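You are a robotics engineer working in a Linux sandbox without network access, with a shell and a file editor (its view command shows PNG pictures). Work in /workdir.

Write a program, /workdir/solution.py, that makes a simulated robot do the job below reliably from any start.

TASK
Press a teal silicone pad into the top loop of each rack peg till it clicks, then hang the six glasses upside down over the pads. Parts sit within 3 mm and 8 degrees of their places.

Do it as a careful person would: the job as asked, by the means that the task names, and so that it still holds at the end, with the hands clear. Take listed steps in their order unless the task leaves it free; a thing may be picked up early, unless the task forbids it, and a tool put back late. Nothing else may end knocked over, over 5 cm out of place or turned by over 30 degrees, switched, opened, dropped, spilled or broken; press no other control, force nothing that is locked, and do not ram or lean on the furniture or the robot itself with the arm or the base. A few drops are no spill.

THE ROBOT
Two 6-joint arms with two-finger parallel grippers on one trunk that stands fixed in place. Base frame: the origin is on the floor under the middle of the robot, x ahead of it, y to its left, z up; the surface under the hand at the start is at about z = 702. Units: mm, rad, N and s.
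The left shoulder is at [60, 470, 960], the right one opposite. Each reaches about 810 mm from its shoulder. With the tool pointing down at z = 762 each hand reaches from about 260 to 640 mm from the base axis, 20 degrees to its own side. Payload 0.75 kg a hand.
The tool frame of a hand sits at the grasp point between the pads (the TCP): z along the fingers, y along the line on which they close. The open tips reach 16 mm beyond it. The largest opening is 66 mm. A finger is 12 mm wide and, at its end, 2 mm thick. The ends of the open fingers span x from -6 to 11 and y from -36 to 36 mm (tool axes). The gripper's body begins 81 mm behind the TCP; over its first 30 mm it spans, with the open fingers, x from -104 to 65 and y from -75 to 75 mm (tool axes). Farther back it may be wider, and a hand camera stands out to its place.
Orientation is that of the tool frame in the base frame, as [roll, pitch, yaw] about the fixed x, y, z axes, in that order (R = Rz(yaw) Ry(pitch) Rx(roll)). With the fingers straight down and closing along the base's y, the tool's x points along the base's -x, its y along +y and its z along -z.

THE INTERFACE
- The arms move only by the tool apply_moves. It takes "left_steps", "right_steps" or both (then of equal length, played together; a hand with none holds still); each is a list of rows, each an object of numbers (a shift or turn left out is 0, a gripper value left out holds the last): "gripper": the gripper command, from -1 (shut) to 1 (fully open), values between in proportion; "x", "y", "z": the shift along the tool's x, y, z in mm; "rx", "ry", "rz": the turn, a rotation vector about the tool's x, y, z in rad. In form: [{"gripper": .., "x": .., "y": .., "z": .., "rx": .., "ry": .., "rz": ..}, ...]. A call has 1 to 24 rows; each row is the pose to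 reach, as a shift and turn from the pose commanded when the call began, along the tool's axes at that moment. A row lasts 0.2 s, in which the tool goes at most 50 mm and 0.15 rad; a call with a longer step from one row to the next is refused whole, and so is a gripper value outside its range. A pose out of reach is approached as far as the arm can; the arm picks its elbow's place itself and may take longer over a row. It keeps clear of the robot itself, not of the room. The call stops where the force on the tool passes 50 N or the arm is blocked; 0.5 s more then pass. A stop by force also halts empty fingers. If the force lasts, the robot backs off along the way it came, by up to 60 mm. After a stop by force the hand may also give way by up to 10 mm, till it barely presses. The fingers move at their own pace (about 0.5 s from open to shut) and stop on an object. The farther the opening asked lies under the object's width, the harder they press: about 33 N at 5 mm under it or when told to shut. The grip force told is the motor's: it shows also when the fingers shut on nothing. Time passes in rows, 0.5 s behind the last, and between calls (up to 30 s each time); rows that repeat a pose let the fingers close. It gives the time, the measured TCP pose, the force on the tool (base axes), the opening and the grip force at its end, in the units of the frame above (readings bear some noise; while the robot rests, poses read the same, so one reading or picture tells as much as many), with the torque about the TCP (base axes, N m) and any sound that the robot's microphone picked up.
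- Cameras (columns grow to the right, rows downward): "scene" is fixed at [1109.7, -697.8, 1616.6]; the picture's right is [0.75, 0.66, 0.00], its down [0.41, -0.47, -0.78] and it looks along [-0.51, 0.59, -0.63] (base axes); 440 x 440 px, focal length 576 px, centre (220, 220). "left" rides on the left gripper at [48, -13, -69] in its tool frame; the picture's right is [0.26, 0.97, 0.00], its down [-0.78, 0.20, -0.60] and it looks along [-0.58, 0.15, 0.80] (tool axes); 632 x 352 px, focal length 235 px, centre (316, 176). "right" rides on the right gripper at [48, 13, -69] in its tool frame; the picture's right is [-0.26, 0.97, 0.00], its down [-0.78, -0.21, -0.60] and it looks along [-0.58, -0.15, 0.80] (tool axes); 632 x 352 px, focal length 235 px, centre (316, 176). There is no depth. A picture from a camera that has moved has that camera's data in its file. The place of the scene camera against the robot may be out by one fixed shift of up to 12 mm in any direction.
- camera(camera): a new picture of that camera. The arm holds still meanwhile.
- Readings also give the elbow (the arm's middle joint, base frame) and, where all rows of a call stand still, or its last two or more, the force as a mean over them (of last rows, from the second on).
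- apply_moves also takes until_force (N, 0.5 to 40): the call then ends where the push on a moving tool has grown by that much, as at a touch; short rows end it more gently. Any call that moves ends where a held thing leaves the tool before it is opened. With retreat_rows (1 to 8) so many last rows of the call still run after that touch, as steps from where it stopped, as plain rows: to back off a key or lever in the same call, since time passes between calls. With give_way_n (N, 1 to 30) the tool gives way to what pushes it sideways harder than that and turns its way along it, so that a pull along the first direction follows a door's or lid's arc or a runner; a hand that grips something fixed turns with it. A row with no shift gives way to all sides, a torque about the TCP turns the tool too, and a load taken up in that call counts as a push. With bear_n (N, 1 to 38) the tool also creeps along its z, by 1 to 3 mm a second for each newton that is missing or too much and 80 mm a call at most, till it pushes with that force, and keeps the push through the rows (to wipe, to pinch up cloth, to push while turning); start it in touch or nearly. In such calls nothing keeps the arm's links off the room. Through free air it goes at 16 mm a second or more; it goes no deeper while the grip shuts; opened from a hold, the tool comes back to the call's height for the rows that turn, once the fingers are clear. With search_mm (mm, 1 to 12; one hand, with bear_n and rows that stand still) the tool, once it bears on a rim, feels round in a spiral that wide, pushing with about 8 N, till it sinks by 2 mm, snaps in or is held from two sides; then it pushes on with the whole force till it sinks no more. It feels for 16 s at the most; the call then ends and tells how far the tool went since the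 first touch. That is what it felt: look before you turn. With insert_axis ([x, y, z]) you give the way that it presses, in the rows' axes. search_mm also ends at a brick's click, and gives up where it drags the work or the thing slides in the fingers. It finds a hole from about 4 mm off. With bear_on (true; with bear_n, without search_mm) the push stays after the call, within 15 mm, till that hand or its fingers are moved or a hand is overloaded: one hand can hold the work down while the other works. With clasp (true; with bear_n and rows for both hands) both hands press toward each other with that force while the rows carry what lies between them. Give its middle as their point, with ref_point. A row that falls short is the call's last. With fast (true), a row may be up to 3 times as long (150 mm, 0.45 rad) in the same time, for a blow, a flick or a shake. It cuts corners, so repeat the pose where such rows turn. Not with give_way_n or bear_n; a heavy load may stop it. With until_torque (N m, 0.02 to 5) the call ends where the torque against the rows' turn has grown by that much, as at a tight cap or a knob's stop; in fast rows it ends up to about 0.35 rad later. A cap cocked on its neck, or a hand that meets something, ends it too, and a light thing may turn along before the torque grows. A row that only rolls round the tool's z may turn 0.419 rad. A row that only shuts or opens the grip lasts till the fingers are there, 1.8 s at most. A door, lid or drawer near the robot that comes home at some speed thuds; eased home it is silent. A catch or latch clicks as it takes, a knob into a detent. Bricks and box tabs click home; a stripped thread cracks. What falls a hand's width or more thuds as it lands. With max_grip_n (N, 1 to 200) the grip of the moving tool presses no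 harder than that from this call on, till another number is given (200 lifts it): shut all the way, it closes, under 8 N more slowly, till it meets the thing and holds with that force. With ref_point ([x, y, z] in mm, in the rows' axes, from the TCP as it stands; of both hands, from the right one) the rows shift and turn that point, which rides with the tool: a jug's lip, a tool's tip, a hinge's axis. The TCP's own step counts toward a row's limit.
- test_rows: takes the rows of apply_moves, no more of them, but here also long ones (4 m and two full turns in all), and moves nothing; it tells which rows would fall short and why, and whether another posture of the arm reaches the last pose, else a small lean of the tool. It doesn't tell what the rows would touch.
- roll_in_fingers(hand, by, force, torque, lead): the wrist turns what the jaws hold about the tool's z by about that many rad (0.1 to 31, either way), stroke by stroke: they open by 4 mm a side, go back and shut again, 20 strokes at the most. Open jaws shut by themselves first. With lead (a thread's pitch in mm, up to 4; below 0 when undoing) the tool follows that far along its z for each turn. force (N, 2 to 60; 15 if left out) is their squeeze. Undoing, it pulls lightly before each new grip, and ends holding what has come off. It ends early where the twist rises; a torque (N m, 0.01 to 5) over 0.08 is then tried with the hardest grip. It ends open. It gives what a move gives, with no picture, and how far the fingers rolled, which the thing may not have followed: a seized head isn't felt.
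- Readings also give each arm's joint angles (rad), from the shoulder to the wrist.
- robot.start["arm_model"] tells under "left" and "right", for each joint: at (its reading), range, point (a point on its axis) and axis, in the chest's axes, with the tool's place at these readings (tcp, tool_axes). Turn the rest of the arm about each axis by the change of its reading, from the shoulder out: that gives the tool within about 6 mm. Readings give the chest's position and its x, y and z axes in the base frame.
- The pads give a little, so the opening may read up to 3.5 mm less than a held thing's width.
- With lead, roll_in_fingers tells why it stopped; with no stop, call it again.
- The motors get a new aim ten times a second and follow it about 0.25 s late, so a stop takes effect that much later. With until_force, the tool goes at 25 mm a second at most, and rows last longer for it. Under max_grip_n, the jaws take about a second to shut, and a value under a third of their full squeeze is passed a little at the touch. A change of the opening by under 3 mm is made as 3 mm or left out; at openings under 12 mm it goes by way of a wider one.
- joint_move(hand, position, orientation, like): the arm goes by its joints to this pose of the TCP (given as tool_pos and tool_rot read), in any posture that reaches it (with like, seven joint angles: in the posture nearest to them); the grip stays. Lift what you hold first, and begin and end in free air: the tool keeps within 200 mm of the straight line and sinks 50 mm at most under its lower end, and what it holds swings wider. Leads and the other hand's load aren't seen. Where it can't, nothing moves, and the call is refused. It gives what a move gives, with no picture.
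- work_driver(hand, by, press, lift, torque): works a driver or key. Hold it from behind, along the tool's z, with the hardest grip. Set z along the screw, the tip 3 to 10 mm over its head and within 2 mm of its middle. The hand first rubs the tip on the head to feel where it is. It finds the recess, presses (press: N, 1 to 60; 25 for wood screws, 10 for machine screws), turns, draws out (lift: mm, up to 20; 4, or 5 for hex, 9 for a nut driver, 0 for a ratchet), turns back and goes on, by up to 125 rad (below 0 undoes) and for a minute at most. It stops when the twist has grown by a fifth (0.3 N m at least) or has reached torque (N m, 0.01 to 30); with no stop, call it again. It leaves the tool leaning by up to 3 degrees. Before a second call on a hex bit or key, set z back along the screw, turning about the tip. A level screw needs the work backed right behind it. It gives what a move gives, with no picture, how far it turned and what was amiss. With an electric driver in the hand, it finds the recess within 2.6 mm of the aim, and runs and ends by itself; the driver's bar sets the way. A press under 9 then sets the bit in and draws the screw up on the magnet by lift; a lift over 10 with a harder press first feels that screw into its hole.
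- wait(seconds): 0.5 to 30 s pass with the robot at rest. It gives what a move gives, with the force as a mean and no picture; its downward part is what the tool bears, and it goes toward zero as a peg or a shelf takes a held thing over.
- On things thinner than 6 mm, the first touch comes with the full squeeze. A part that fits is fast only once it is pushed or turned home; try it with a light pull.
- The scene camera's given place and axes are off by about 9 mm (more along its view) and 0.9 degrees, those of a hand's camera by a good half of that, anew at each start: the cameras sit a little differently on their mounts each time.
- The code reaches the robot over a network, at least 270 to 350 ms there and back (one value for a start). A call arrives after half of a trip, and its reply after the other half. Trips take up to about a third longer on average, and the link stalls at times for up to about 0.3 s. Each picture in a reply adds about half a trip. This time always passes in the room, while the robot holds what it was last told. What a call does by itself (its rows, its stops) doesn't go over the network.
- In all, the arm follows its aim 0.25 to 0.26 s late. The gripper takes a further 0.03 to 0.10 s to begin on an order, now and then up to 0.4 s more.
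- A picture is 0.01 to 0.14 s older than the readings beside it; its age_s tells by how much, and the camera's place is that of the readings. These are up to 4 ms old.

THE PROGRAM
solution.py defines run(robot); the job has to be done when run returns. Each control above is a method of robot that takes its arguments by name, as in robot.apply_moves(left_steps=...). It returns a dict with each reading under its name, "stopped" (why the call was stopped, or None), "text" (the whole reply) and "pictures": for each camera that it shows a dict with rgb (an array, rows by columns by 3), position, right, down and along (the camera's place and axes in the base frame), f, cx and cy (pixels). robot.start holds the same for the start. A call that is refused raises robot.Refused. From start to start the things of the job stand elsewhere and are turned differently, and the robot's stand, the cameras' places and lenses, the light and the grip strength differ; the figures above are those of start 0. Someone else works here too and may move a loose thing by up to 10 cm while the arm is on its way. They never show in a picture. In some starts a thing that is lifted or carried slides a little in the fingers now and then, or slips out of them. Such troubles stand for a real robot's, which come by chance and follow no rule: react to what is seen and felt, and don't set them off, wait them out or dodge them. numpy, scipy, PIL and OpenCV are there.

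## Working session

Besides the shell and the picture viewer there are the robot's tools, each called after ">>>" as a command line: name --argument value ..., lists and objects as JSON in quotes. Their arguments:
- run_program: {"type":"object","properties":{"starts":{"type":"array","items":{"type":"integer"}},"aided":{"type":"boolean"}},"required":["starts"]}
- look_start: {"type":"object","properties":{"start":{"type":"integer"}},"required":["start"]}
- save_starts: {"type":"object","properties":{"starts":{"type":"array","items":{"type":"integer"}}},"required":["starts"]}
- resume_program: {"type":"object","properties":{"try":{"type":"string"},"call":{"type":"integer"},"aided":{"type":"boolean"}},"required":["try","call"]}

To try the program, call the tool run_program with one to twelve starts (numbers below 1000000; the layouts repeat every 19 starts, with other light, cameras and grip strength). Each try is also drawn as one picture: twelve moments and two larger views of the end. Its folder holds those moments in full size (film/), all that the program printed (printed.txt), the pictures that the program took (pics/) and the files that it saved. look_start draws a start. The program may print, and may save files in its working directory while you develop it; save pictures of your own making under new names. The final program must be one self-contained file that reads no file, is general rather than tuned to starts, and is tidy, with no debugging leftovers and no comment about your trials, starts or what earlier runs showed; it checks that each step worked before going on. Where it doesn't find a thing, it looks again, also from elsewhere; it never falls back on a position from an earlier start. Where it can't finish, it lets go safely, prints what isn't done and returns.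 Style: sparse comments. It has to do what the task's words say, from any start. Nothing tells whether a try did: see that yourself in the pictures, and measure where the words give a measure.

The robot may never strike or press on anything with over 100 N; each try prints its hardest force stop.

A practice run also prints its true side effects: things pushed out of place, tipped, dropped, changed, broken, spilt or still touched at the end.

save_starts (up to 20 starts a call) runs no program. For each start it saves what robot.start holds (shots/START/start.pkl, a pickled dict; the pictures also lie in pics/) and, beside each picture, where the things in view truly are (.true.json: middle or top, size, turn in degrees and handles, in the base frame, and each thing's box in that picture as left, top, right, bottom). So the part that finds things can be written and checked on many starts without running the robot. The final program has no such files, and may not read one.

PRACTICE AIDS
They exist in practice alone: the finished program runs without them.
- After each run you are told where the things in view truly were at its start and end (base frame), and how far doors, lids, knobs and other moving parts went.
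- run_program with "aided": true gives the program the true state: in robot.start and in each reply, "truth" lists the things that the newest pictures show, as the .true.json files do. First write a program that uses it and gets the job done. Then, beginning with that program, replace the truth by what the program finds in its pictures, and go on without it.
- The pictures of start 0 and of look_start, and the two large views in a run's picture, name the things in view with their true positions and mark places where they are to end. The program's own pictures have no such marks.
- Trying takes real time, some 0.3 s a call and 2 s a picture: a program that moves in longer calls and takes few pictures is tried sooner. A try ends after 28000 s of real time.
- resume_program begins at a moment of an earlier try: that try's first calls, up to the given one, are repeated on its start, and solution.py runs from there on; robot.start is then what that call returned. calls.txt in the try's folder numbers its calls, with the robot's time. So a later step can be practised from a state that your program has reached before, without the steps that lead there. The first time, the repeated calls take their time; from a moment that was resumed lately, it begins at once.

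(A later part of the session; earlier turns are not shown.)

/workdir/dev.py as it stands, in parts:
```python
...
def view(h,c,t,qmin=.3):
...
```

View /workdir/tmp/a.png

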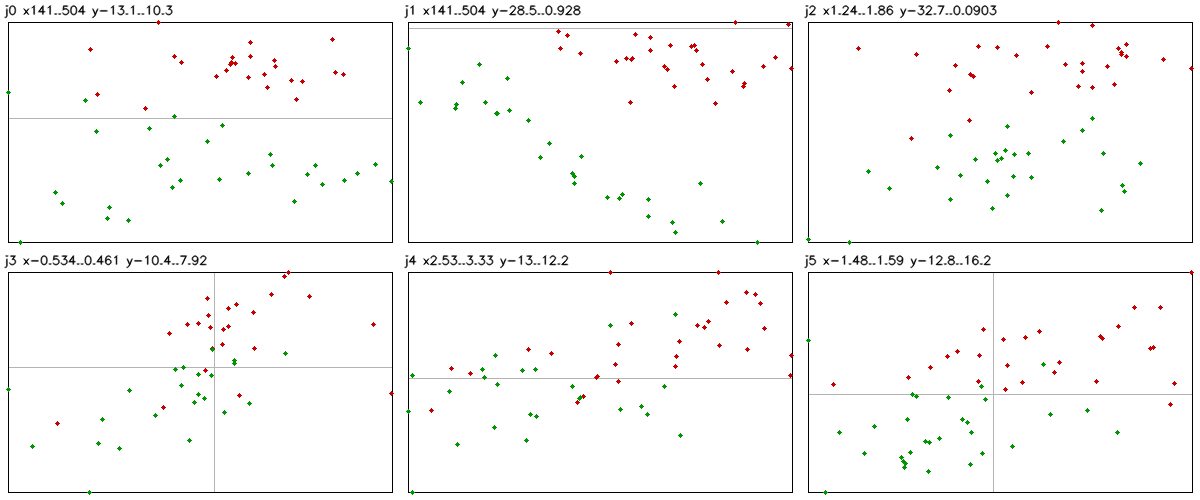

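```bash
mkdir -p /workdir/src && cd /workdir/src && cat > a_geometry.py <<'E'
import itertools

import cv2
import numpy as np
from scipy import ndimage
from scipy.optimize import least_squares
from scipy.spatial import cKDTree
from scipy.spatial.transform import Rotation

DEG = np.pi / 180
X, Y, Z = np.eye(3)
SIDES = ("left", "right")


class Failed(Exception):
    pass


# ---- Geometry

def norm(v):
    return np.linalg.norm(v, axis=-1)


def unit(v):
    return np.asarray(v) / (norm(v)[..., None] + 1e-12)


def pose(rot=np.eye(3), at=(0, 0, 0)):
    rot, at = np.asarray(rot), np.asarray(at)
    out = np.zeros(np.broadcast_shapes(rot.shape[:-2], at.shape[:-1]) + (4, 4))
    out[..., :3, :3], out[..., :3, 3], out[..., 3, 3] = rot[..., :3, :3], at, 1
    return out


def shift(by):
    return pose(at=by)


def turn(axis, angle):
    out = np.zeros(np.shape(angle) + (4, 4))
    i, j = (axis + 1) % 3, (axis + 2) % 3
    out[..., axis, axis] = out[..., 3, 3] = 1
    out[..., i, i] = out[..., j, j] = np.cos(angle)
    out[..., j, i], out[..., i, j] = np.sin(angle), -np.sin(angle)
    return out


def inv(frame):
    back = np.swapaxes(frame[..., :3, :3], -1, -2)
    return pose(back, -(back @ frame[..., :3, 3:])[..., 0])


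def place(frame, points):
    points = np.asarray(points, float)
    moved = points @ np.swapaxes(frame[..., :3, :3], -1, -2)
    return moved + (frame[..., :3, 3] if points.ndim == 1 else frame[..., None, :3, 3])


def twist(step):
    return pose(Rotation.from_rotvec(step[..., :3]).as_matrix(), step[..., 3:6])


def untwist(frame):
    return np.concatenate([Rotation.from_matrix(frame[..., :3, :3]).as_rotvec(), frame[..., :3, 3]], -1)


def blend(a, b, share):
    return a @ twist(np.multiply.outer(share, untwist(inv(a) @ b)))


def aim(heading, dip, roll=0.0):
    """The tool points along heading, dip below the level; at roll 0 its camera is underneath."""
    return turn(2, heading) @ turn(1, np.pi / 2 + dip) @ turn(2, roll)


def frame_along(axis, at):
    side = unit(np.cross(Y if abs(axis[1]) < 0.9 else X, axis))
    return pose(np.c_[side, np.cross(axis, side), axis], at)


def heading_of(v):
    return np.arctan2(v[..., 1], v[..., 0])


def angle_between(a, b):
    return np.arccos(np.clip((unit(a) * unit(b)).sum(-1), -1, 1))


def ring(radius, height, count):
    t = np.arange(count) * 2 * np.pi / count
    return np.c_[radius * np.cos(t), radius * np.sin(t), np.full(count, height)]


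def grid(*axes):
    return np.stack(np.meshgrid(*axes, indexing="ij"), -1).reshape(-1, len(axes)).astype(float)


# ---- Kinematics

SHOULDER = {"left": np.array([60.0, 470, 960]), "right": np.array([60.0, -470, 960])}
MIRROR = {"left": -1, "right": 1}
UPPER_ARM, FOREARM, HAND = np.array([59.55, 0, 300]), 300.0, 199.7
LOWEST = np.array([-3.05, -1.815, 0.3, -3.05, 0.2, -3.05])
HIGHEST = np.array([3.05, 1.22, 3.1, 3.05, 2.199, 3.05])


def links(side, q):
    """Frames of the elbow, the wrist and the tool."""
    s, q = MIRROR[side], np.moveaxis(q, -1, 0)
    elbow = shift(SHOULDER[side]) @ turn(2, s * q[0]) @ turn(1, q[1]) @ shift(UPPER_ARM)
    wrist = elbow @ turn(1, q[2]) @ shift(FOREARM * Z)
    return elbow, wrist, wrist @ turn(2, s * q[3]) @ turn(1, q[4]) @ turn(2, s * q[5]) @ shift(HAND * Z)


def forward(side, q):
    return links(side, q)[2]


def inverse(side, tool):
    """Joint angles with the elbow up; NaN out of reach."""
    s, upper, crook = MIRROR[side], norm(UPPER_ARM), np.arctan2(UPPER_ARM[0], UPPER_ARM[2])
    w = tool[..., :3, 3] - HAND * tool[..., :3, 2] - SHOULDER[side]
    cos = (norm(w) ** 2 - upper ** 2 - FOREARM ** 2) / (2 * upper * FOREARM)
    bend = np.arccos(np.where(np.abs(cos) <= 1, cos, np.nan))
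    lift = np.arctan2(norm(w[..., :2]), w[..., 2]) - np.arctan2(FOREARM * np.sin(bend), upper + FOREARM * cos)
    m = inv(turn(2, heading_of(w)) @ turn(1, lift + bend)) @ tool
    return np.stack([s * heading_of(w), lift - crook, bend + crook, s * np.arctan2(m[..., 1, 2], m[..., 0, 2]),
                     np.arccos(np.clip(m[..., 2, 2], -1, 1)), s * np.arctan2(m[..., 2, 1], -m[..., 2, 0])], -1)
E
cat > b_arm.py <<'E'
# ---- Arms

OPEN = 66.0
TIP = np.array([2.8, 0, 16])


def nominal_eye(side):
    s = -MIRROR[side]
    u, _, v = np.linalg.svd([[0.256 * s, -0.7757, -0.5768], [0.967, 0.2054 * s, 0.1528 * s], [0, -0.5968, 0.8025]])
    return pose(u @ v, [48, -13.1 * s, -69.6 - 0.8 * s])


class Arm:
    """Moves in true coordinates: it allows for the joints' zero errors, sag and sticking."""

    def __init__(self, robot, side):
        self.robot, self.side = robot, side
        self.zero = np.zeros(6)
        self.eye = nominal_eye(side)
        self.lean = np.zeros(6)
        self.heard = ""
        self.read(robot.start)
        self.goal = self.angles

    def read(self, reply):
        told = np.delete(reply[self.side + "_joint angles"], 2)
        tool = pose(Rotation.from_euler("xyz", reply[self.side + "_tool_rot"]).as_matrix(),
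                    reply[self.side + "_tool_pos"])
        fine = inverse(self.side, pose(blend(tool, forward(self.side, told), 0.5), tool[:3, 3]))
        self.angles = fine if np.abs(fine - told).max() < 0.02 else told
        self.width = reply[self.side + "_width"]
        self.force = np.array(reply[self.side + "_force"])
        self.stopped = reply.get("stopped")
        self.heard += str(reply.get("heard", ""))

    @property
    def q(self):
        return self.angles + self.zero

    @property
    def tool(self):
        return forward(self.side, self.q)

    @property
    def aimed(self):
        return forward(self.side, self.goal + self.zero)

    def leeway(self, tools):
        """How far the joints stay from their limits at these poses; negative out of reach."""
        q = inverse(self.side, tools) - self.zero
        return np.nan_to_num(np.minimum(q - LOWEST, HIGHEST - q).min(-1), nan=-1.0)

    def friction(self, angles):
        reach = norm((links(self.side, angles)[1][:3, 3] - SHOULDER[self.side])[:2])
        play = np.array([5.5, max(0.027 * reach - 2, 3), 7.5, 2, 2.5, 4.5])
        return play * 0.85e-3, np.array([0, 0.027 * reach + 2, 13, 0, 0, 0]) * 1e-3

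    def follow(self, path, loaded=False, rest=2, width=None, **options):
        """Plays joint angles as rows. A loaded arm keeps its spring tension from the last move."""
        path = [q - self.zero for q in list(path) + [path[-1]] * rest]
        if not loaded:
            self.goal = self.angles
        for first in range(0, len(path), 24):
            origin = inv(forward(self.side, self.goal + self.lean - self.friction(self.goal)[1]))
            rows = []
            for q in path[first:first + 24]:
                play, sag = self.friction(q)
                self.lean, self.goal = np.clip(self.lean + 12 * (q - self.goal), -play, play), q
                step = untwist(origin @ forward(self.side, q + self.lean - sag))
                rows.append(dict(zip(("rx", "ry", "rz", "x", "y", "z"), step.tolist())))
            if width is not None:
                rows[0]["gripper"] = float(2 * width / OPEN - 1)
            self.read(self.robot.apply_moves(**{self.side + "_steps": rows}, **options))
            if self.stopped:
                self.goal = self.angles
                return False
        return True

    def pace(self, dense, speed):
        """Rows along a finely sampled joint path, eased at both ends; speed in mm/s."""
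        tools = forward(self.side, dense)
        steps = untwist(inv(tools[:-1]) @ tools[1:])
        along = np.r_[0, np.cumsum(np.maximum(norm(steps[:, 3:]), 340 * norm(steps[:, :3])) + 1e-6)]
        top = min(speed * 0.2, 40)
        for count in itertools.count(1):
            rate = np.minimum(np.minimum(np.arange(1, count + 1), np.arange(count, 0, -1)) / 3, 1)
            if rate.sum() * top >= along[-1]:
                at = np.cumsum(rate) / rate.sum() * along[-1]
                return np.stack([np.interp(at, along, joint) for joint in dense.T], -1)

    def straight(self, *tools):
        return np.vstack([inverse(self.side, blend(a, b, np.linspace(0, 1, 16))) for a, b in zip(tools, tools[1:])])

    def line(self, *tools, speed=120, loaded=False, **options):
        dense = self.straight(self.aimed if loaded else self.tool, *tools)
        if not np.abs(np.diff(dense, axis=0)).max() < 0.6:
            raise Failed(f"the {self.side} arm can't reach")
        return self.follow(self.pace(dense, speed), loaded, **options)

    def swing(self, *tools, speed=200, **options):
        stops = [self.q] + [inverse(self.side, tool) for tool in tools]
        if np.isnan(stops).any():
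            raise Failed(f"the {self.side} arm can't reach")
        dense = np.vstack([np.linspace(a, b, 16) for a, b in zip(stops, stops[1:])])
        return self.follow(self.pace(dense, speed), **options)

    def settle(self, tool, within=0.8, point=TIP, tries=6):
        """Brings a point of the tool to its place; the wrist, which sticks least, does the last bit."""
        target = place(tool, point)
        for _ in range(tries):
            now = self.tool
            miss = target - place(now, point)
            if norm(miss @ now[:3, :3] / within) < 1:
                return True
            if norm(miss) > 4 or norm(untwist(inv(now) @ tool)[:3]) > 1.5 * DEG:
                moved = self.line(tool, speed=40)
            else:
                ease = np.array([0.25, 0.12, 0.2, 1, 1, 0.1])
                rates = (place(forward(self.side, self.q + 1e-3 * np.diag(ease)), point) - place(now, point)).T
                step = rates.T @ np.linalg.solve(rates @ rates.T + 2e-4 * np.eye(3), miss)
                moved = self.follow([self.q + 1e-3 * ease * step])
            if not moved:
                break
        return False

    def grip(self, width, force=200, loaded=False):
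        self.follow([(self.goal if loaded else self.angles) + self.zero], loaded, 3, width, max_grip_n=force)
        return self.width

    def picture(self):
        return np.asarray(self.robot.camera(camera=self.side)["pictures"][self.side]["rgb"], np.uint8)
E
cat > c_image.py <<'E'
# ---- Pictures

FOCAL, CENTRE = 235.2, np.array([315.5, 175.5])


def project(camera, points):
    local = place(inv(camera), points)
    return local[..., :2] / np.maximum(local[..., 2:], 1) * FOCAL + CENTRE


def rays(camera, pixels):
    flat = (np.asarray(pixels) - CENTRE) / FOCAL
    return unit(np.concatenate([flat, np.ones_like(flat[..., :1])], -1)) @ camera[:3, :3].T


def on_level(camera, pixels, height):
    ray = rays(camera, pixels)
    return camera[:3, 3] + ray * (height - camera[2, 3]) / np.minimum(ray[..., 2:], -1e-3)


def in_view(pixels, border=3):
    return (np.abs(pixels - CENTRE) < CENTRE - border).all(-1)


def sample(image, pixels):
    where = np.ascontiguousarray(pixels, np.float32).reshape(len(pixels), -1, 2)
    out = cv2.remap(image, where, None, cv2.INTER_LINEAR, borderMode=cv2.BORDER_REPLICATE)
    return out.reshape(pixels.shape[:-1] + image.shape[2:])


def blur(image, sigma):
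    return cv2.GaussianBlur(image, (0, 0), sigma)


def grey(rgb):
    return rgb.astype(np.float32).mean(2)


def balanced(rgb):
    image = rgb.astype(np.float32)
    some = image[::4, ::4].reshape(-1, 3)
    cast = np.median(some[some.sum(1) >= np.median(some.sum(1))], 0) + 1
    return image * np.clip(cast.mean() / cast, 0.8, 1.25)


def across(camera, points, tangents):
    """Pixels of points on curves, and the curves' normals in the picture."""
    pixels = project(camera, points)
    return pixels, unit(project(camera, points + 0.5 * tangents) - pixels)[..., ::-1] * [1, -1]


def peak_offset(before, peak, after):
    return 0.5 * (before - after) / np.minimum(before - 2 * peak + after, -1e-9)


def search(scorers, spread, count=1500):
    """Cross-entropy search about zero, one round for each scorer."""
    random = np.random.default_rng(0)
    mean, cov = np.zeros(len(spread)), spread if np.ndim(spread) == 2 else np.diag(np.square(spread))
    for score in scorers:
        tried = random.multivariate_normal(mean, cov, count)
        best = tried[np.argsort(-score(tried))[:count // 20]]
        mean, cov = best.mean(0), 1.4 * np.cov(best.T)
    return best[0]


# ---- The camera's place on the hand, from the fingers' edges

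def finger_edges(width):
    points, tangents = [], []
    for s in (-1, 1):
        for start, way, steps in (((7.77, width / 2 + 1.97, 18.5), (-0.203, -0.437, 1), -np.linspace(2, 26, 12)),
                                  ((7.77, width / 2, 18.5), (-9.8, 0, 0), np.linspace(0.15, 0.85, 6)),
                                  ((-2.03, width / 2, 18.5), (-0.362, 0.101, -1), np.linspace(2, 56, 18))):
            points.append((start + np.outer(steps, way)) * [1, s, 1])
            tangents.append(np.tile(unit(way) * [-s, -1, -s], (len(steps), 1)))
    return np.vstack(points), np.vstack(tangents)


def rising_edges(image, pixels, normals, reach):
    steps, along = np.arange(-reach - 3, reach + 3.01, 0.5), normals[:, ::-1] * [1, -1]
    profile = np.mean([sample(image, (pixels + a * along)[:, None] + steps[:, None] * normals[:, None])
                       for a in (-1.5, -0.5, 0.5, 1.5)], 0)
    rise, i = ndimage.gaussian_filter1d(profile, 2, axis=1, order=1, mode="nearest"), np.arange(len(pixels))
    j = np.argmax(rise[:, 6:-6] / (profile[:, 3:-9] + 15), 1) + 6
    for _ in range(3):
        j = np.clip(j + (rise[i, j + 1] > rise[i, j]) - (rise[i, j - 1] > rise[i, j]), 2, len(steps) - 3)
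    a, b, c = rise[i, j - 1], rise[i, j], rise[i, j + 1]
    found = (b > 1.2) & (b >= a) & (b > c) & in_view(pixels, 5)
    return found, pixels + (steps[j] + 0.5 * np.clip(peak_offset(a, b, c), -1, 1))[:, None] * normals


def fit_eye(side, pictures, widths):
    nominal, spread = nominal_eye(side), np.array([0.012] * 3 + [5, 5, 6.5])
    views = [(grey(rgb), *finger_edges(width)) for rgb, width in zip(pictures, widths)]

    def contrast(steps, sigma):
        total = 0
        for image, points, tangents in views:
            soft = blur(np.log(np.minimum(image, 110) + 15), sigma * 0.6)
            pixels, out = project(nominal @ twist(steps), points), sigma * across(nominal, points, tangents)[1]
            total += np.clip(sample(soft, pixels + out) - sample(soft, pixels - out), -0.1, 0.6).mean(1)
        return total

    def misfit(step, matches):
        gaps = [((project(nominal @ twist(step), points) - seen) * normals).sum(1) for points, seen, normals in matches]
        return np.concatenate(gaps + [0.4 * step / spread])

    step = search([lambda s, sigma=sigma: contrast(s, sigma) for sigma in (14, 10, 7, 5, 3.5, 2.5, 2)], spread, 2000)
    for reach in (8, 4, 2):
        matches = []
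        for image, points, tangents in views:
            pixels, normals = across(nominal @ twist(step), points, tangents)
            found, seen = rising_edges(image, pixels, normals, reach)
            matches.append((points[found], seen[found], normals[found]))
        fit = least_squares(misfit, step, loss="soft_l1", f_scale=reach / 6, x_scale=spread, args=(matches,))
        step = fit.x
    return nominal @ twist(step), (np.abs(fit.fun[:-6]) < 0.5).sum() / sum(len(view[1]) for view in views)
E
cat > d_rack.py <<'E'
# ---- The rack: x across it, y along its handle, z up from the table

LOOPS = grid([63.3, -63.3], [85.7, -8.1, -101.9], [162.4]) + [0.5, 0, 0]


def rack_wires():
    """Rows of point, tangent and radius."""
    rows = []

    def wire(points, radius):
        points = np.asarray(points, float)
        rows.append(np.c_[(points[1:] + points[:-1]) / 2, unit(np.diff(points, axis=0)), [radius] * (len(points) - 1)])

    for loop in LOOPS:
        out = np.sign(loop[0]) * X
        knee, foot = loop - 7.8 * out, loop - 24.8 * out - 130.3 * Z
        for half in (-14.9 * Y, 14.9 * Y):
            wire(np.linspace(foot, knee, 11) + half, 1.25)
            wire(np.linspace(knee, loop, 3) + half, 1.25)
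        t = np.linspace(0, np.pi, 11)[:, None]
        wire(loop + 15.1 * (Y * np.cos(t) + out * np.sin(t)), 1.25)
    for s in (-1, 1):
        wire(np.linspace((25.3 * s, -100, 26.9), (25.3 * s, 100, 26.9), 17), 1.6)
        wire(np.linspace((-45, 128.1 * s, 5), (45, 128.1 * s, 5), 7), 3)
        for across_sign in (-1, 1):
            wire((ring(29.7, 5, 20)[:6] + [52.8, 98.4, 0]) * [across_sign, s, 1], 3)
        wire(np.linspace((0, 127.9 * s, 30), (0, 122.6 * s, 185), 11), 3.7)
        wire(np.linspace((0, 70 * s, 195.6), (0, 110 * s, 195.6), 5), 3.7)
    y = np.linspace(-50, 50, 11)
    wire(np.c_[0 * y, y, 195.6 + 27.5 * np.cos(y / 42.4)], 3.7)
    return np.vstack(rows)


WIRES = rack_wires()


def gold(rgb):
    image = balanced(rgb)
    r, g, b = image.transpose(2, 0, 1)
    return np.clip(((r + g) / 2 - b - 0.5 * np.abs(0.85 * r - g)) / (image.mean(2) + 30), -0.05, 0.5)


def wire_scores(golden, cameras, sigma):
    image = np.clip(golden - 0.03, 0, 0.2)
    image = np.clip(blur(image, sigma) - blur(image, 3 * sigma), -0.1 / sigma, 0.1 / sigma)
    image[[0, -1]] = image[:, [0, -1]] = 0
    return sample(image, project(cameras, WIRES[::2, :3])).sum(1)


def match_wires(golden, camera, reach):
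    pixels, normals = across(camera, WIRES[:, :3], WIRES[:, 3:6])
    depth = place(inv(camera), WIRES[:, :3])[:, 2]
    use = (depth > 30) & in_view(pixels) & (norm(np.cross(unit(WIRES[:, :3] - camera[:3, 3]), WIRES[:, 3:6])) > 0.2)
    use[0] |= not use.any()
    pixels, normals = pixels[use], normals[use]
    width = np.hypot(np.minimum(WIRES[use, 6] * FOCAL / np.maximum(depth[use], 30), 12) * 0.9, 0.8)
    steps, taps = np.linspace(-1, 1, 41) * (reach + 0.3 * width)[:, None], np.linspace(-3, 3, 13)
    kernel = (1 - taps ** 2) * np.exp(-taps ** 2 / 2)
    probes = pixels[:, None, None] + (steps[..., None] + width[:, None, None] * taps)[..., None] * normals[:, None, None]
    along = (normals[:, ::-1] * [1, -1])[:, None, None]
    ridge = np.mean([sample(golden, probes + a * along) @ (kernel - kernel.mean()) for a in (-1.2, 0, 1.2)], 0)
    inner, i = ridge[:, 1:-1], np.arange(len(pixels))
    peaks = (inner >= ridge[:, :-2]) & (inner > ridge[:, 2:]) & (inner > 0.125)
    j = np.argmax(peaks * inner * np.exp(-np.linspace(-1, 1, 39) ** 2), 1) + 1
    found = peaks[i, j - 1]
    off = steps[i, j] + (steps[:, 1] - steps[:, 0]) * peak_offset(ridge[i, j - 1], ridge[i, j], ridge[i, j + 1])
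    weighted = normals / np.hypot(1, 0.4 * width)[:, None]
    return WIRES[use, :3][found], (pixels + off[:, None] * normals)[found], weighted[found]


def track_rack(golden, guess, cov):
    """The camera's pose in the rack's frame, its covariance and the number of wire points that fit."""
    def misfit(step, points, seen, normals):
        return ((project(guess @ twist(step), points) - seen) * normals).sum(-1)

    step, prior = np.zeros(6), 0.4 * np.linalg.cholesky(np.linalg.inv(cov)).T
    doubt = FOCAL * np.sqrt(np.trace(cov[:3, :3]) + np.trace(cov[3:, 3:]) / 250 ** 2)
    sigmas = [s for s in (6, 4.5, 3.5, 2.7, 2, 2, 1.5) if s < doubt]
    if sigmas:
        step = search([lambda d, s=s: wire_scores(golden, guess @ twist(d), s) for s in sigmas], cov)
    for reach in (6, 4, 2.5, 2):
        match = match_wires(golden, guess @ twist(step), reach)
        step = least_squares(lambda d: np.r_[misfit(d, *match), prior @ d], step, loss="cauchy", f_scale=reach / 4,
                             x_scale=np.sqrt(np.diag(cov)), ftol=1e-4).x
    gaps = misfit(step, *match)
    slopes = ((misfit(step + 1e-4 * np.eye(6), *match) - gaps) / 1e-4)[:, np.abs(gaps) < 0.6]
    floor = np.diag([1.0] * 3 + [1e-5] * 3)
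    return guess @ twist(step), np.linalg.inv(slopes @ slopes.T / 0.5 ** 2 + floor), slopes.shape[1]


class Estimate:
    """A Kalman filter, fed with sightings of the rack, for both arms' errors and the rack's pose and size."""

    SLACK = np.diag(np.square([0.002] * 3 + [0.4] * 3))

    def __init__(self, arms):
        self.arms = arms
        self.eyes = {side: arm.eye for side, arm in arms.items()}
        per_arm = np.r_[np.array([1, 0.6, 0.6, 3, 3, 3, 0.15, 0.15, 0.15]) * DEG, 0.4, 0.4, 0.4]
        self.mean = np.r_[np.zeros(24), 560, 0, 704, 0, 1]
        self.cov = np.diag(np.r_[per_arm, per_arm, 200, 200, 8, 1, 0.02] ** 2)

    def model(self, state, side):
        own = state[..., 12 * SIDES.index(side):][..., :12]
        return own[..., :6], self.eyes[side] @ twist(own[..., 6:]), pose(turn(2, state[..., 27]), state[..., 24:27])

    @property
    def rack(self):
        return self.model(self.mean, "left")[2]

    @property
    def table(self):
        return self.mean[26]

    @property
    def size(self):
        return self.mean[28]

    def expected(self, state, side, angles):
        zero, eye, rack = self.model(state, side)
        camera = inv(rack) @ forward(side, angles + zero) @ eye
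        return pose(camera, camera[..., :3, 3] / state[..., 28:])

    def linearise(self, state, side, angles, camera):
        states = state + np.vstack([np.zeros(len(state)), 1e-4 * np.eye(len(state))])
        gaps = untwist(inv(camera) @ self.expected(states, side, angles))
        return gaps[0], (gaps[1:] - gaps[0]).T / 1e-4

    def absorb(self, sightings, prior=None):
        mean, cov = prior or (self.mean, self.cov)
        state = self.mean
        for _ in range(3):
            info = np.linalg.inv(cov)
            pull = info @ (mean - state)
            for side, angles, camera, noise in sightings:
                gap, slopes = self.linearise(state, side, angles, camera)
                weight = slopes.T @ np.linalg.inv(noise + self.SLACK)
                info, pull = info + weight @ slopes, pull - weight @ gap
            state = state + np.linalg.solve(info, pull)
        self.mean, self.cov = state, np.linalg.inv(info)
        for side, arm in self.arms.items():
            arm.zero, arm.eye, _ = self.model(state, side)

    def loosen(self, by):
        """The rack may have slid by about so many millimetres."""
        self.cov = self.cov + np.diag(np.r_[np.zeros(24), by, by, 0, by / 130, 0] ** 2)

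    def sight(self, arm, rgb, least=40):
        guess = self.expected(self.mean, arm.side, arm.angles)
        slopes = self.linearise(self.mean, arm.side, arm.angles, guess)[1]
        cov = slopes @ self.cov @ slopes.T + 4 * self.SLACK
        camera, noise, count = track_rack(gold(rgb), guess, cov)
        gap = untwist(inv(guess) @ camera)
        LOG('sight', arm.side, count, gap[:3] / DEG, gap[3:], gap @ np.linalg.solve(cov + noise, gap))
        if count >= least and gap @ np.linalg.solve(cov + noise, gap) < 40:
            return arm.side, arm.angles, camera, noise
        return None

    def find_rack(self, arm, rgb):
        """Searches the whole table for the rack and starts its estimate afresh there."""
        golden, camera = gold(rgb), arm.tool @ arm.eye
        spots = on_level(camera, np.argwhere(blur(golden, 1) > 0.08)[:, ::-1], self.table + 90)
        spots = spots[norm(spots[:, :2] - [500, 0]) < 450]
        if len(spots) < 100:
            return False
        middle, span = np.median(spots, 0), np.arange(-120, 121, 15)
        found = []
        for turns in np.split(np.arange(-90, 270, 7.5) * DEG, 4):
            tried = grid(middle[0] + span, middle[1] + span, [self.table], turns)
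            cameras = inv(pose(turn(2, tried[:, 3]), tried[:, :3])) @ camera
            best = cameras[np.argmax(wire_scores(golden, cameras, 4))]
            found.append(track_rack(golden, best, np.diag(np.square([0.03] * 3 + [12] * 3))))
        seen, _, count = max(found, key=lambda f: f[2])
        LOG('find', [f[2] for f in found])
        if count < 70:
            return False
        rack = camera @ inv(seen)
        free = [24, 25, 27]
        self.mean[free] = *rack[:2, 3], heading_of(rack[:3, 0])
        self.cov[free], self.cov[:, free] = 0, 0
        self.loosen(25)
        return True
E
cat > ../build.py <<'E'
"""build.py [test.py]: joins src/*.py (and a test) into solution.py; 'final' strips the LOG lines"""
import glob,sys,re
final='final' in sys.argv
parts=[open(f).read().rstrip('\n') for f in sorted(glob.glob('/workdir/src/*.py'))]
txt='\n\n\n'.join(parts)+'\n'
if final:
    txt=''.join(l for l in txt.splitlines(True) if not re.match(r'\s*(LOG|KEEP|TRUE)\(',l))
else:
    txt+='\n\n'+open('/workdir/debug.py').read()
    open('/workdir/lib.py','w').write(txt)
    for a in sys.argv[1:]: txt+='\n\n'+open(a).read()
open('/workdir/solution.py','w').write(txt)
compile(txt,'solution.py','exec')
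E
cat > ../debug.py <<'E'
import pickle as _pk, os as _os
np.set_printoptions(precision=2,suppress=True,linewidth=200)
_S=dict(n=0,t=0,last=None,robot=None,quiet=False)
def LOG(*a):
    if _S['quiet']: return
    a=[round(float(v),2) if isinstance(v,(float,np.floating)) else v for v in a]
    if _S['robot'] is None: print(*a); return
    with open('log.txt','a') as f: print('%d %.0f'%(_S['n'],_S['t']),*a,file=f)
def KEEP(tag,**k):
    if _S['robot'] is None: return
    with open('keep.pkl','ab') as f: _pk.dump(dict(k,tag=tag,n=_S['n'],truth=things()),f)
def things(name=''):
    t=(_S['last'] or {}).get('truth') or []; t=t['things'] if isinstance(t,dict) else t
    return [x for x in t if name in x['name']]
def TRUE(name,near,tag=''):
    L=things(name)
    if L:
        t=min(L,key=lambda t:norm(np.subtract(t['centre'],near))); LOG('  true',tag,name,t['centre'],'est-true',np.subtract(near,t['centre']),'tilt',t['tilt'],'yaw',t.get('yaw')); return t
def kept(folder):
    out=[]
    with open(folder+'/keep.pkl','rb') as f:
        while True:
            try: out.append(_pk.load(f))
            except EOFError: return out
class Spy:
    def __init__(s,r): s._r=r; s.start=r.start; s.Refused=r.Refused; _S['robot']=s; _S['last']=r.start
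    def __getattr__(s,k):
        def f(**kw):
            _S['n']+=1; r=getattr(s._r,k)(**kw); _S['t']=r.get('time',_S['t'])
            if r.get('pictures'): _S['last']=r
            if r.get('stopped') or r.get('heard'): LOG('  !',r.get('stopped'),r.get('heard'))
            for key in r:
                if 'reach' in key: LOG('  !',key,r[key])
            return r
        return f
if 'run' in globals():
    _run=run
    def run(robot): _run(Spy(robot))
E
cd /workdir && mkdir -p t && cat > t/cal.py <<'E'
def viewpose(arm, eye_at, target, turnq=0):
    rolls=np.arange(-180,180,5)*DEG
    tools=frame_along(unit(np.subtract(target,eye_at)),eye_at)@turn(2,rolls)@turn(0,-.34)@inv(arm.eye)
    q=inverse(arm.side,tools); cost=np.where(arm.leeway(tools)>.1,np.abs(q[:,3])*.5+np.abs(q[:,5]-turnq),1e9)
    return tools[np.argmin(cost)] if cost.min()<1e8 else None
def home(side):
    s=-MIRROR[side]; return pose(aim(-s*20*DEG,80*DEG),(330,s*380,1080))
def calibrate(robot):
    arms={s:Arm(robot,s) for s in SIDES}
    for side,arm in arms.items():
        s=-MIRROR[side]; p=np.array([330,s*330,1000.]); arm.swing(pose(aim(heading_of(p-SHOULDER[side]),115*DEG),p))
        pics=[];ws=[]
        for w in (26,46,66): ws.append(arm.grip(w)); pics.append(arm.picture())
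        arm.eye,good=fit_eye(side,pics,ws); LOG('eye',side,untwist(inv(nominal_eye(side))@arm.eye)*[1000,1000,1000,1,1,1],good)
        arm.swing(home(side))
    est=Estimate(arms); S=[]; arm=arms['right']
    arm.swing(viewpose(arm,(330,-130,1130),(540,0,780))); rgb=arm.picture()
    assert est.find_rack(arm,rgb); prior=(est.mean.copy(),est.cov+np.diag(np.r_[np.zeros(24),100,100,0,1,0]**2))
    S.append(est.sight(arm,rgb)); est.absorb(S,prior)
    for side in ('right','left'):
        arm=arms[side]; s=-MIRROR[side]
        for az,dist,z,tq in ((0,260,400,0),(-35,230,330,0),(0,130,400,1.5),(30,230,370,-1.5),(40,260,400,1.5),(0,150,400,-2.8),(-30,200,400,2.8),(-10,260,290,0)):
            c=est.rack[:3,3]; a=heading_of(SHOULDER[side]-c)-s*az*DEG
            T=viewpose(arm,c+[dist*np.cos(a),dist*np.sin(a),z],c+100*Z,tq)
            if T is None: LOG('no view',side,az,dist); continue
            arm.swing(T); v=est.sight(arm,arm.picture())
            if v: S.append(v); est.absorb(S,prior)
        arm.swing(home(side))
    sd=np.sqrt(np.diag(est.cov))
    for i in (0,12): LOG('zero',est.mean[i:i+9]/DEG,est.mean[i+9:i+12],sd[i:i+6]/DEG)
    LOG('rack',est.mean[24:27],est.mean[27]/DEG,est.size*100,sd[24:]); TRUE('glass rack',est.rack[:3,3]+114.5*Z*est.size)
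    return arms,est
E
cat > t/e1.py <<'E'
def run(robot):
    robot=Spy(robot); arms,est=calibrate(robot)
    _pk.dump((est.eyes,est.mean,est.cov),open('cal.pkl','wb'))
E
python build.py t/cal.py t/e1.py
```

```text
(no output)
```

>>> run_program --starts '[1]' --aided true

```text
start 1: the program ran to its end; ended at 167 s after 66 calls; force stops 0; side effects: none; picture: runs/023_start1/film.png
truly, at the start (base frame, mm): embossed glass middle [371.0, 392.0, 764.0], turned 136.0 degrees; embossed glass middle [561.0, 312.0, 764.0], turned 93.0 degrees; embossed glass middle [418.0, 177.0, 764.0], turned 144.0 degrees; embossed glass middle [552.0, 142.0, 764.0], turned 24.0 degrees; embossed glass middle [695.0, 306.0, 764.0], turned 107.0 degrees; embossed glass middle [699.0, 152.0, 764.0], turned 84.0 degrees; silicone pad middle [366.0, -76.0, 720.0], turned -110.0 degrees; silicone pad middle [368.0, -395.0, 720.0], turned 88.0 degrees; silicone pad middle [212.0, -242.0, 720.0], turned -22.0 degrees; silicone pad middle [454.0, -246.0, 720.0], turned 103.0 degrees; silicone pad middle [386.0, -332.0, 720.0], turned -69.0 degrees; silicone pad middle [396.0, -205.0, 720.0], turned -6.0 degrees; glass rack middle [546.0, -65.0, 826.0], turned -91.0 degrees; drip tray middle [546.0, -65.0, 720.0], turned -91.0 degrees; folded paper middle [516.0, -364.0, 717.0], its own corners [[521.0, -301.0, 725.0], [505.0, -426.0, 712.0], [512.0, -427.0, 712.0], [526.0, -301.0, 725.0]], 100% lying open; folded paper middle [618.0, -305.0, 719.0], its own corners [[554.0, -357.0, 720.0], [652.0, -313.0, 712.0], [620.0, -271.0, 712.0], [551.0, -353.0, 720.0]], 100% lying open
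truly, at the end (base frame, mm): embossed glass middle [371.0, 392.0, 764.0], turned 136.0 degrees; embossed glass middle [561.0, 312.0, 764.0], turned 93.0 degrees; embossed glass middle [418.0, 177.0, 764.0], turned 144.0 degrees; embossed glass middle [552.0, 142.0, 764.0], turned 24.0 degrees; embossed glass middle [695.0, 306.0, 764.0], turned 107.0 degrees; embossed glass middle [699.0, 152.0, 764.0], turned 84.0 degrees; silicone pad middle [366.0, -76.0, 720.0], turned -110.0 degrees; silicone pad middle [368.0, -395.0, 720.0], turned 88.0 degrees; silicone pad middle [212.0, -242.0, 720.0], turned -22.0 degrees; silicone pad middle [454.0, -246.0, 720.0], turned 103.0 degrees; silicone pad middle [386.0, -332.0, 720.0], turned -69.0 degrees; silicone pad middle [396.0, -205.0, 720.0], turned -6.0 degrees; folded paper middle [516.0, -364.0, 717.0], its own corners [[521.0, -301.0, 725.0], [505.0, -426.0, 712.0], [512.0, -427.0, 712.0], [526.0, -301.0, 725.0]], 100% lying open; tea box flap middle [743.0, -377.0, 1001.0], turned to 127.9 degrees (shut 0.0, open 160.0); crisp box middle [425.0, -600.0, 736.0], turned -112.0 degrees; folded paper middle [560.0, -415.0, 715.0], its own corners [[579.0, -356.0, 712.0], [534.0, -472.0, 720.0], [541.0, -475.0, 719.0], [584.0, -358.0, 712.0]], 100% lying open
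truly, parts that move: tea box flap turns from 0 (shut) to 160 (open) degrees: 127.9 at the start, 127.9 to 127.9 on the way, 127.9 at the end
```

```bash
cd /workdir && cat $(ls -d runs/* | tail -1)/log.txt
```

```text
7 9 eye left [-2.93  7.4   0.27 -0.68 -1.47 -0.09] 0.97
15 22 eye right [ 3.01 -0.9  -3.13 -1.15 -1.4  -0.79] 0.92
18 28 find [190, 190, 141, 142]
18 28 sight right 190 [ 2.25 -0.69 -1.24] [10.92  3.39 17.61] 1.78
20 32 sight right 200 [-0.35  0.17  0.  ] [-2.56 -0.89 -1.73] 2.87
22 36 sight right 166 [0.36 0.01 0.16] [-0.7   1.6   0.94] 2.67
25 44 sight right 156 [-0.1  -0.16 -0.12] [ 0.25  0.41 -0.46] 1.06
28 53 sight right 199 [-0.05  0.04 -0.1 ] [ 0.38 -0.32  0.18] 0.48
31 62 sight right 208 [-0.15 -0.11  0.17] [ 0.3  -0.45  1.96] 4.54
35 76 sight right 179 [ 0.14  0.12 -0.15] [-0.61  0.64 -0.05] 1.59
39 89 sight right 170 [-0.02 -0.09  0.04] [ 0.54 -0.29 -0.21] 0.54
41 95 sight right 188 [0.26 0.26 0.33] [-1.47  2.54 -0.25] 12.6
44 102 sight left 175 [-1.44 -0.48 -2.14] [-8.73 -4.9  -3.88] 1.45
46 105 sight left 163 [ 0.19 -0.19 -0.03] [ 2.58  1.34 -0.45] 6.08
48 110 sight left 128 [-0.18  0.02  0.02] [0.02 0.22 0.9 ] 1.03
51 119 sight left 169 [ 0.2  -0.05 -0.06] [0.2  0.16 0.59] 0.96
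54 128 sight left 179 [-0.07  0.09 -0.01] [-0.29  0.42  2.1 ] 4.57
58 142 sight left 142 [-0.01 -0.08 -0.17] [ 1.26 -0.33 -0.35] 2.04
62 155 sight left 138 [ 0.22 -0.11  0.18] [ 0.22  0.28 -0.2 ] 1.45
65 163 sight left 161 [-0.03 -0.17 -0.18] [0.55 0.31 0.66] 1.84
66 167 zero [ 0.52 -0.07  0.22  1.21 -1.79  0.73  0.   -0.13 -0.16] [0.39 0.33 0.23] [0.07 0.11 0.14 0.06 0.08 0.17]
66 167 zero [-0.67  0.11  0.17 -0.48  2.03 -1.48  0.05  0.09  0.07] [-0.05  0.45 -0.17] [0.06 0.11 0.14 0.06 0.08 0.17]
66 167 rack [542.92 -73.3  713.46] -2.1 99.48 [0.61 0.55 0.74 0.   0.  ]
66 167   true  glass rack [546.0, -65.0, 826.0] est-true [-3.08 -8.3   1.36] tilt 0 yaw -91.0
```

```bash
cd /workdir && cat > t/o1.py <<'E'
import sys; sys.path.insert(0,'/workdir')
from lib import *
import lib,glob,pickle
lib._S['quiet']=True
class R: pass
OUT=[]
for f in sorted(glob.glob('runs/008*/log.pkl')):
    L=pickle.load(open(f,'rb')); r=R(); r.start=L[0][3]; arms={s:Arm(r,s) for s in SIDES}
    for h,a in arms.items():
        l=[e for e in L if e[0]=='finger' and e[1]==h][:3]
        a.eye,g=fit_eye(h,[e[2]['pictures'][h]['rgb'] for e in l],[e[3][h+'_width'] for e in l])
    est=Estimate(arms); S=[]; prior=None
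    for e in L:
        if e[0]=='finger' or e[1]=='scene': continue
        a=arms[e[1]]; a.read(e[3]); rgb=e[2]['pictures'][e[1]]['rgb']
        if prior is None:
            if not est.find_rack(a,rgb): print('no'); continue
            prior=(est.mean.copy(),est.cov+np.diag(np.r_[np.zeros(24),100,100,0,1,0]**2))
        v=est.sight(a,rgb)
        if v: S.append(v); est.absorb(S,prior)
    lib._S['last']=L[-1][2]; t=things('glass rack')[0]
    print(f[9:16],len(S),'zero0',est.mean[[0,12]]/DEG,'pos',t['centre'][:2],est.mean[24:26]-t['centre'][:2],round(est.table-t['foot_top_z'][0],1),'yaw',round(est.mean[27]/DEG-t['yaw']-90,1),'size',round(est.size,3),t['size'])
    OUT.append((est.eyes,S,prior,t))
pickle.dump(OUT,open('tmp/S.pkl','wb'))
E
python t/o1.py
```

```text
start0/ 36 zero0 [-0.02 -0.12] pos [574.0, 17.0] [-0.25  0.63] 3.1 yaw 0.6 size 0.997 [262.0, 171.0, 229.0]
start1/ 36 zero0 [ 0.52 -0.76] pos [546.0, -65.0] [-3.59 -8.56] 2.2 yaw -1.2 size 0.996 [262.0, 171.0, 229.0]
start17 36 zero0 [1.45 0.17] pos [554.0, 20.0] [-8.21  1.54] 2.0 yaw 0.1 size 0.967 [254.0, 166.0, 222.0]
start2/ 36 zero0 [ 1.93 -0.08] pos [521.0, 138.0] [-0.77 -1.75] -1.1 yaw -0.7 size 1.001 [262.0, 171.0, 229.0]
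start3/ 36 zero0 [1.23 0.9 ] pos [560.0, -97.0] [-0.42  5.02] -0.7 yaw 0.3 size 1.001 [262.0, 171.0, 229.0]
start4/ 36 zero0 [0.13 0.9 ] pos [594.0, -22.0] [ 0.17 -4.22] 1.1 yaw -0.1 size 1.0 [262.0, 171.0, 229.0]
```

```bash
cd /workdir && cat > t/o2.py <<'E'
import sys; sys.path.insert(0,'/workdir')
from lib import *
import pickle
OUT=pickle.load(open('tmp/S.pkl','rb'))
def fk2(side,q,e):
    s=MIRROR[side]; el,w,t=links(side,q); r=norm((w[:,:3,3]-SHOULDER[side])[:,:2])
    q=q*(1+e[9:15])+np.outer(r/500,[0,e[15],0,0,0,0]); q=q.T
    return shift(SHOULDER[side])@twist(np.r_[e[0:2],0,e[2:5]])@turn(2,s*q[0])@turn(1,q[1])@shift(UPPER_ARM+e[5]*Z)@turn(1,q[2])@shift((FOREARM+e[6])*Z)@turn(2,s*q[3])@turn(1,q[4])@turn(2,s*q[5])@shift((HAND+e[7])*Z+e[8]*X)
for name,free in (('none',[]),('tilt',[0,1]),('base',[2,3,4]),('len',[5,6,7]),('toolx',[7,8]),('gain',range(9,15)),('flex',[15]),('tilt+base',[0,1,2,3,4])):
  print(name)
  for eyes,S,(m0,c0),t in OUT:
    sd=np.full(16,1e-7); sd[list(free)]=np.array([.02,.02,5,5,5,5,5,5,5]+[.02]*7)[list(free)]
    V={h:(np.array([s[1] for s in S if s[0]==h]),np.array([s[2] for s in S if s[0]==h]),np.array([np.linalg.cholesky(np.linalg.inv(s[3]+Estimate.SLACK)).T for s in S if s[0]==h])) for h in SIDES}
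    SD=np.r_[np.sqrt(np.diag(c0)),sd,sd]; M=np.r_[m0,np.zeros(32)]
    def res(u):
        x=M+u*SD; o=[]
        for i,h in enumerate(SIDES):
            q,C,W=V[h]; c=inv(pose(turn(2,x[27]),x[24:27]))@fk2(h,q+x[12*i:12*i+6],x[29+16*i:45+16*i])@eyes[h]@twist(x[12*i+6:12*i+12]); c[:,:3,3]/=x[28]
            o.append((W@untwist(inv(C)@c)[...,None]).ravel())
        return np.concatenate(o+[u])
    s=least_squares(res,np.zeros(61),diff_step=None); x=M+s.x*SD; k=np.array([1000,1000,1,1,1,1,1,1,1]+[1000]*7)
    print('  %.0f'%(2*s.cost),(x[24:27]-[*t['centre'][:2],t['foot_top_z'][0]]).round(1),(x[29:45]*k)[list(free)].round(1),(x[45:]*k)[list(free)].round(1))
E
python t/o2.py
```

```text
none
  531 [-0.3  0.6  3.1] [] []
  499 [-3.6 -8.6  2.2] [] []
  408 [-8.2  1.5  2. ] [] []
  286 [-0.8 -1.7 -1.1] [] []
  321 [-0.4  5.  -0.7] [] []
  421 [ 0.2 -4.2  1.1] [] []
tilt
  310 [1.  0.6 1.6] [-3.3 14.7] [  6.7 -10. ]
  457 [-3.  -8.7  1.5] [-10.8  -4.5] [ 7.2 -6. ]
  337 [-7.   1.7  0.8] [-1.2 -0.6] [8. 3.]
  283 [-0.7 -1.7 -1.1] [-1.7 -3. ] [0.1 0.9]
  317 [-0.5  5.1 -0.6] [3. 1.] [-1.8  3. ]
  367 [ 1.2 -4.3 -0.1] [-7.3  2.5] [-3.6  5. ]
base
  514 [-0.3  0.9  2. ] [-0.1  1.6 -0.4] [ 0.1 -1.6  0.7]
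  484 [-3.5 -7.1 -0.3] [-1.4  1.4 -2. ] [ 1.4 -1.4 -1. ]
  406 [-8.3  2.8  0.1] [-1.4  0.1 -1.5] [ 1.4 -0.2 -2.1]
  283 [-1.4  0.4 -1.3] [-2.2 -0.6 -0.8] [ 2.2  0.6 -0.6]
  295 [-0.1  5.6  0.6] [-0.4 -1.8 -0.6] [0.4 1.8 0.8]
  418 [ 0.1 -5.   1.6] [0.9 0.5 0.4] [-0.9 -0.4  1.3]
len
  488 [-2.2  4.4  3. ] [-3.1 -1.8 -2.9] [ 0.6  0.3 -0.5]
  478 [-5.2 -9.2  2.5] [-0.4 -0.8 -0.4] [-0.4 -1.4 -2. ]
  399 [-8.5  4.1  1.8] [-1.  -1.2 -1. ] [0.2 1.2 0.7]
  282 [-0.4 -0.7 -0.6] [-0.2  0.1 -0.7] [1.  0.5 0.2]
  273 [ 2.4  7.3 -0.6] [ 0.   0.7 -0.4] [3.  2.1 0.2]
  392 [0.2 1.1 1.1] [-1.5 -2.  -3.2] [2.4 1.3 0.6]
toolx
  516 [-0.5  0.6  3.4] [-1.3  0.1] [-2.4  0.7]
  491 [-3.8 -8.6  2.5] [-0.4 -0.1] [-1.7 -0.1]
  404 [-8.2  1.5  1.9] [-0.1 -0.3] [-0.2  0.8]
  284 [-0.7 -1.8 -1.1] [-0.1 -0.4] [-0.4  0.5]
  312 [-0.4  4.9 -0.8] [ 0.6 -0.3] [-1.4  0.4]
  416 [ 0.1 -4.2  1.1] [-0.7  0.1] [-1.6  0.2]
gain
  466 [-0.6  0.3  2.9] [-2.8 -0.3 -0.4 -5.8  0.4  1.1] [6.4 4.7 1.8 2.8 0.2 0.2]
  429 [-4.2 -9.8  1.3] [ 7.3 11.3 10.7  4.3  9.3  0.5] [11.5 12.5  6.8  4.8  6.   0.3]
  393 [-7.7  1.7  0.9] [ 2.3  3.8  3.   0.9  1.6 -0.3] [3.  7.5 8.1 1.3 7.2 0.2]
  267 [-0.2 -2.1 -1.5] [ 1.1  1.9  3.4  3.4  3.7 -0.3] [ 0.7  8.2  6.2 -1.9  3.3 -0. ]
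  242 [ 1.2  5.  -2.5] [0.2 1.  5.1 0.5 6.1 0.2] [ 2.5 11.4 12.3 -0.1  8.6  1. ]
  384 [-0.1 -4.6  0.6] [-0.7 -1.8 -2.2  1.9 -0.1  0. ] [ 3.2  8.   4.9 -2.7  3.4  0.7]
flex
  525 [-0.6  0.3  3.1] [0.8] [4.8]
  485 [-4.1 -8.9  2.4] [2.7] [6.]
  408 [-8.2  1.6  2. ] [0.5] [0.1]
  285 [-0.7 -1.9 -1.1] [-1.] [3.2]
  305 [-0.1  4.5 -0.9] [-6.8] [-0.1]
  409 [-0.2 -4.6  1.2] [1.3] [4.9]
tilt+base
  310 [1.  0.7 1.8] [-3.2 14.8 -0.2  0.1  0.4] [  6.7 -10.1   0.2  -0.1   0.1]
  452 [-3.1 -6.9 -0.2] [-10.6  -5.7  -1.4   0.6  -2.2] [ 6.9 -6.   1.4 -0.6 -0.8]
  325 [-6.6  3.  -0. ] [-2.1  0.7 -1.3 -1.5 -1.6] [ 8.9  3.7  1.3  1.4 -1.9]
  278 [-1.2  0.5 -1.4] [-2.2 -2.7 -2.2 -1.  -0.9] [ 0.8  2.   2.1  0.9 -0.5]
  286 [0.5 5.5 0.7] [-0.   2.7 -0.4 -2.4 -0.6] [-0.3  4.2  0.4  2.3  0.8]
  359 [ 1.5 -5.1  1.4] [-8.2  3.1  0.8 -1.2  0.5] [-3.3  6.4 -0.8  1.2  1.3]
```

```bash
cd /workdir && cat > t/o2.py <<'E'
import sys; sys.path.insert(0,'/workdir')
from lib import *
import pickle
OUT=pickle.load(open('tmp/S.pkl','rb'))
def fk2(side,q,e):
    s=MIRROR[side]; q=q.T; R=lambda *v: twist(np.r_[v,0,0,0])
    return shift(SHOULDER[side])@twist(np.r_[e[0:2],0,e[2:5]])@turn(2,s*q[0])@R(e[5],0,0)@turn(1,q[1])@shift(UPPER_ARM)@R(e[6],0,e[7])@turn(1,q[2])@R(e[8],0,0)@shift((FOREARM)*Z)@turn(2,s*q[3])@R(e[9],0,0)@turn(1,q[4])@R(e[10],0,0)@turn(2,s*q[5])@R(e[11],e[12],0)@shift((HAND)*Z+e[13:16])
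for name,free in (('arm',[0,1,5,6,7,8]),('wrist',[0,1,9,10]),('tool',[0,1,11,12,13,14,15])):
  print(name)
  for eyes,S,(m0,c0),t in OUT:
    sd=np.full(16,1e-7); sd[list(free)]=np.array([.02,.02,5,5,5]+[.02]*8+[5]*3)[list(free)]
    V={h:(np.array([s[1] for s in S if s[0]==h]),np.array([s[2] for s in S if s[0]==h]),np.array([np.linalg.cholesky(np.linalg.inv(s[3]+Estimate.SLACK)).T for s in S if s[0]==h])) for h in SIDES}
    SD=np.r_[np.sqrt(np.diag(c0)),sd,sd]; M=np.r_[m0,np.zeros(32)]
    def res(u,pt=False):
        x=M+u*SD; o=[]
        for i,h in enumerate(SIDES):
            q,C,W=V[h]; c=inv(pose(turn(2,x[27]),x[24:27]))@fk2(h,q+x[12*i:12*i+6],x[29+16*i:45+16*i])@eyes[h]@twist(x[12*i+6:12*i+12]); c[:,:3,3]/=x[28]
            o.append(place(c@inv(C),120*Z)-120*Z if pt else (W@untwist(inv(C)@c)[...,None]).ravel())
        return np.vstack(o) if pt else np.concatenate(o+[u])
    s=least_squares(res,np.zeros(61),diff_step=None); x=M+s.x*SD; k=np.array([1000,1000,1,1,1]+[1000]*8+[1]*3)
    print('  %.0f'%(2*s.cost),res(s.x,True).std(0),(x[29:45]*k)[list(free)].round(1),(x[45:]*k)[list(free)].round(1))
E
python t/o2.py
```

```text
arm
  285 [0.92 0.88 0.65] [-4.  15.8  3.  -0.6  6.1  3.7] [ 6.7 -9.9  3.6  0.8 -2.3  3. ]
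  437 [0.9  0.92 1.04] [-13.1  -3.2   8.7  -0.7  -4.3   0.4] [ 7.  -6.1  0.9  1.1  1.3  2.6]
  323 [1.02 0.83 0.78] [-1.   1.2  2.2  0.1 -2.6 -2.3] [ 8.9  2.8 -3.  -1.4  4.   0.2]
  270 [0.74 0.79 0.73] [-3.4 -2.6  4.1 -2.8  1.8 -2.6] [ 1.7  0.8 -1.8  2.7 -3.5 -1.7]
  289 [0.82 0.78 0.56] [ 1.1  3.4  9.8 -5.9  2.1 -3.6] [-2.6  3.7  2.7  0.6 -1.8  0.3]
  355 [1.01 0.83 0.71] [-8.7  3.8 -0.1 -1.8  4.9 -1.5] [-3.   4.5 -2.4 -0.  -1.  -2.2]
wrist
  294 [0.91 0.88 0.69] [-3.2 14.9  3.3 -6.4] [  6.9 -10.5   0.7  -2.9]
  451 [0.95 0.92 1.05] [-9.6 -3.6 -1.7  2.6] [ 6.7 -6.   0.6 -3.3]
  331 [1.03 0.85 0.81] [-0.8 -0.4 -1.4  2.3] [8.6 2.9 1.7 0.4]
  280 [0.79 0.84 0.77] [-1.7 -3.  -0.8  1.6] [ 0.1  1.  -1.2  1.3]
  314 [0.87 0.78 0.58] [ 2.8  1.1 -0.6  0. ] [-2.2  2.9 -1.6 -0.2]
  359 [1.   0.84 0.73] [-7.6  2.6  1.1 -3.4] [-3.3  4.7 -1.2  1. ]
tool
  299 [0.88 0.9  0.72] [-3.1 14.7  4.4 -0.1  0.2  1.1 -0.8] [ 6.2 -9.9 -3.3 -1.1  0.8 -0.5 -1.3]
  444 [0.96 0.92 1.04] [-11.3  -4.9   2.   -2.1   0.1   1.1   0.4] [ 6.5 -5.4 -3.1 -0.6 -0.  -0.9 -1.1]
  326 [1.08 0.83 0.8 ] [-1.3 -0.7  3.3 -0.6 -0.   0.8 -0.2] [ 7.8  3.3 -4.  -2.1  1.3 -0.3 -0.5]
  275 [0.78 0.85 0.76] [-1.8 -3.1  3.5 -0.5 -0.4  0.9  0.1] [ 0.1  1.3 -1.7  0.2  0.5  0.4 -0. ]
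  304 [0.9  0.8  0.58] [ 2.3  0.3  3.7  0.1 -0.3  0.5  0.6] [-2.2  3.5 -1.1 -2.5  0.8  0.1 -1.7]
  358 [1.02 0.86 0.73] [-7.4  2.2  2.4  0.8  0.2  0.4 -0.5] [-3.7  5.7 -3.7  0.2  0.4 -0.3 -1.6]
```

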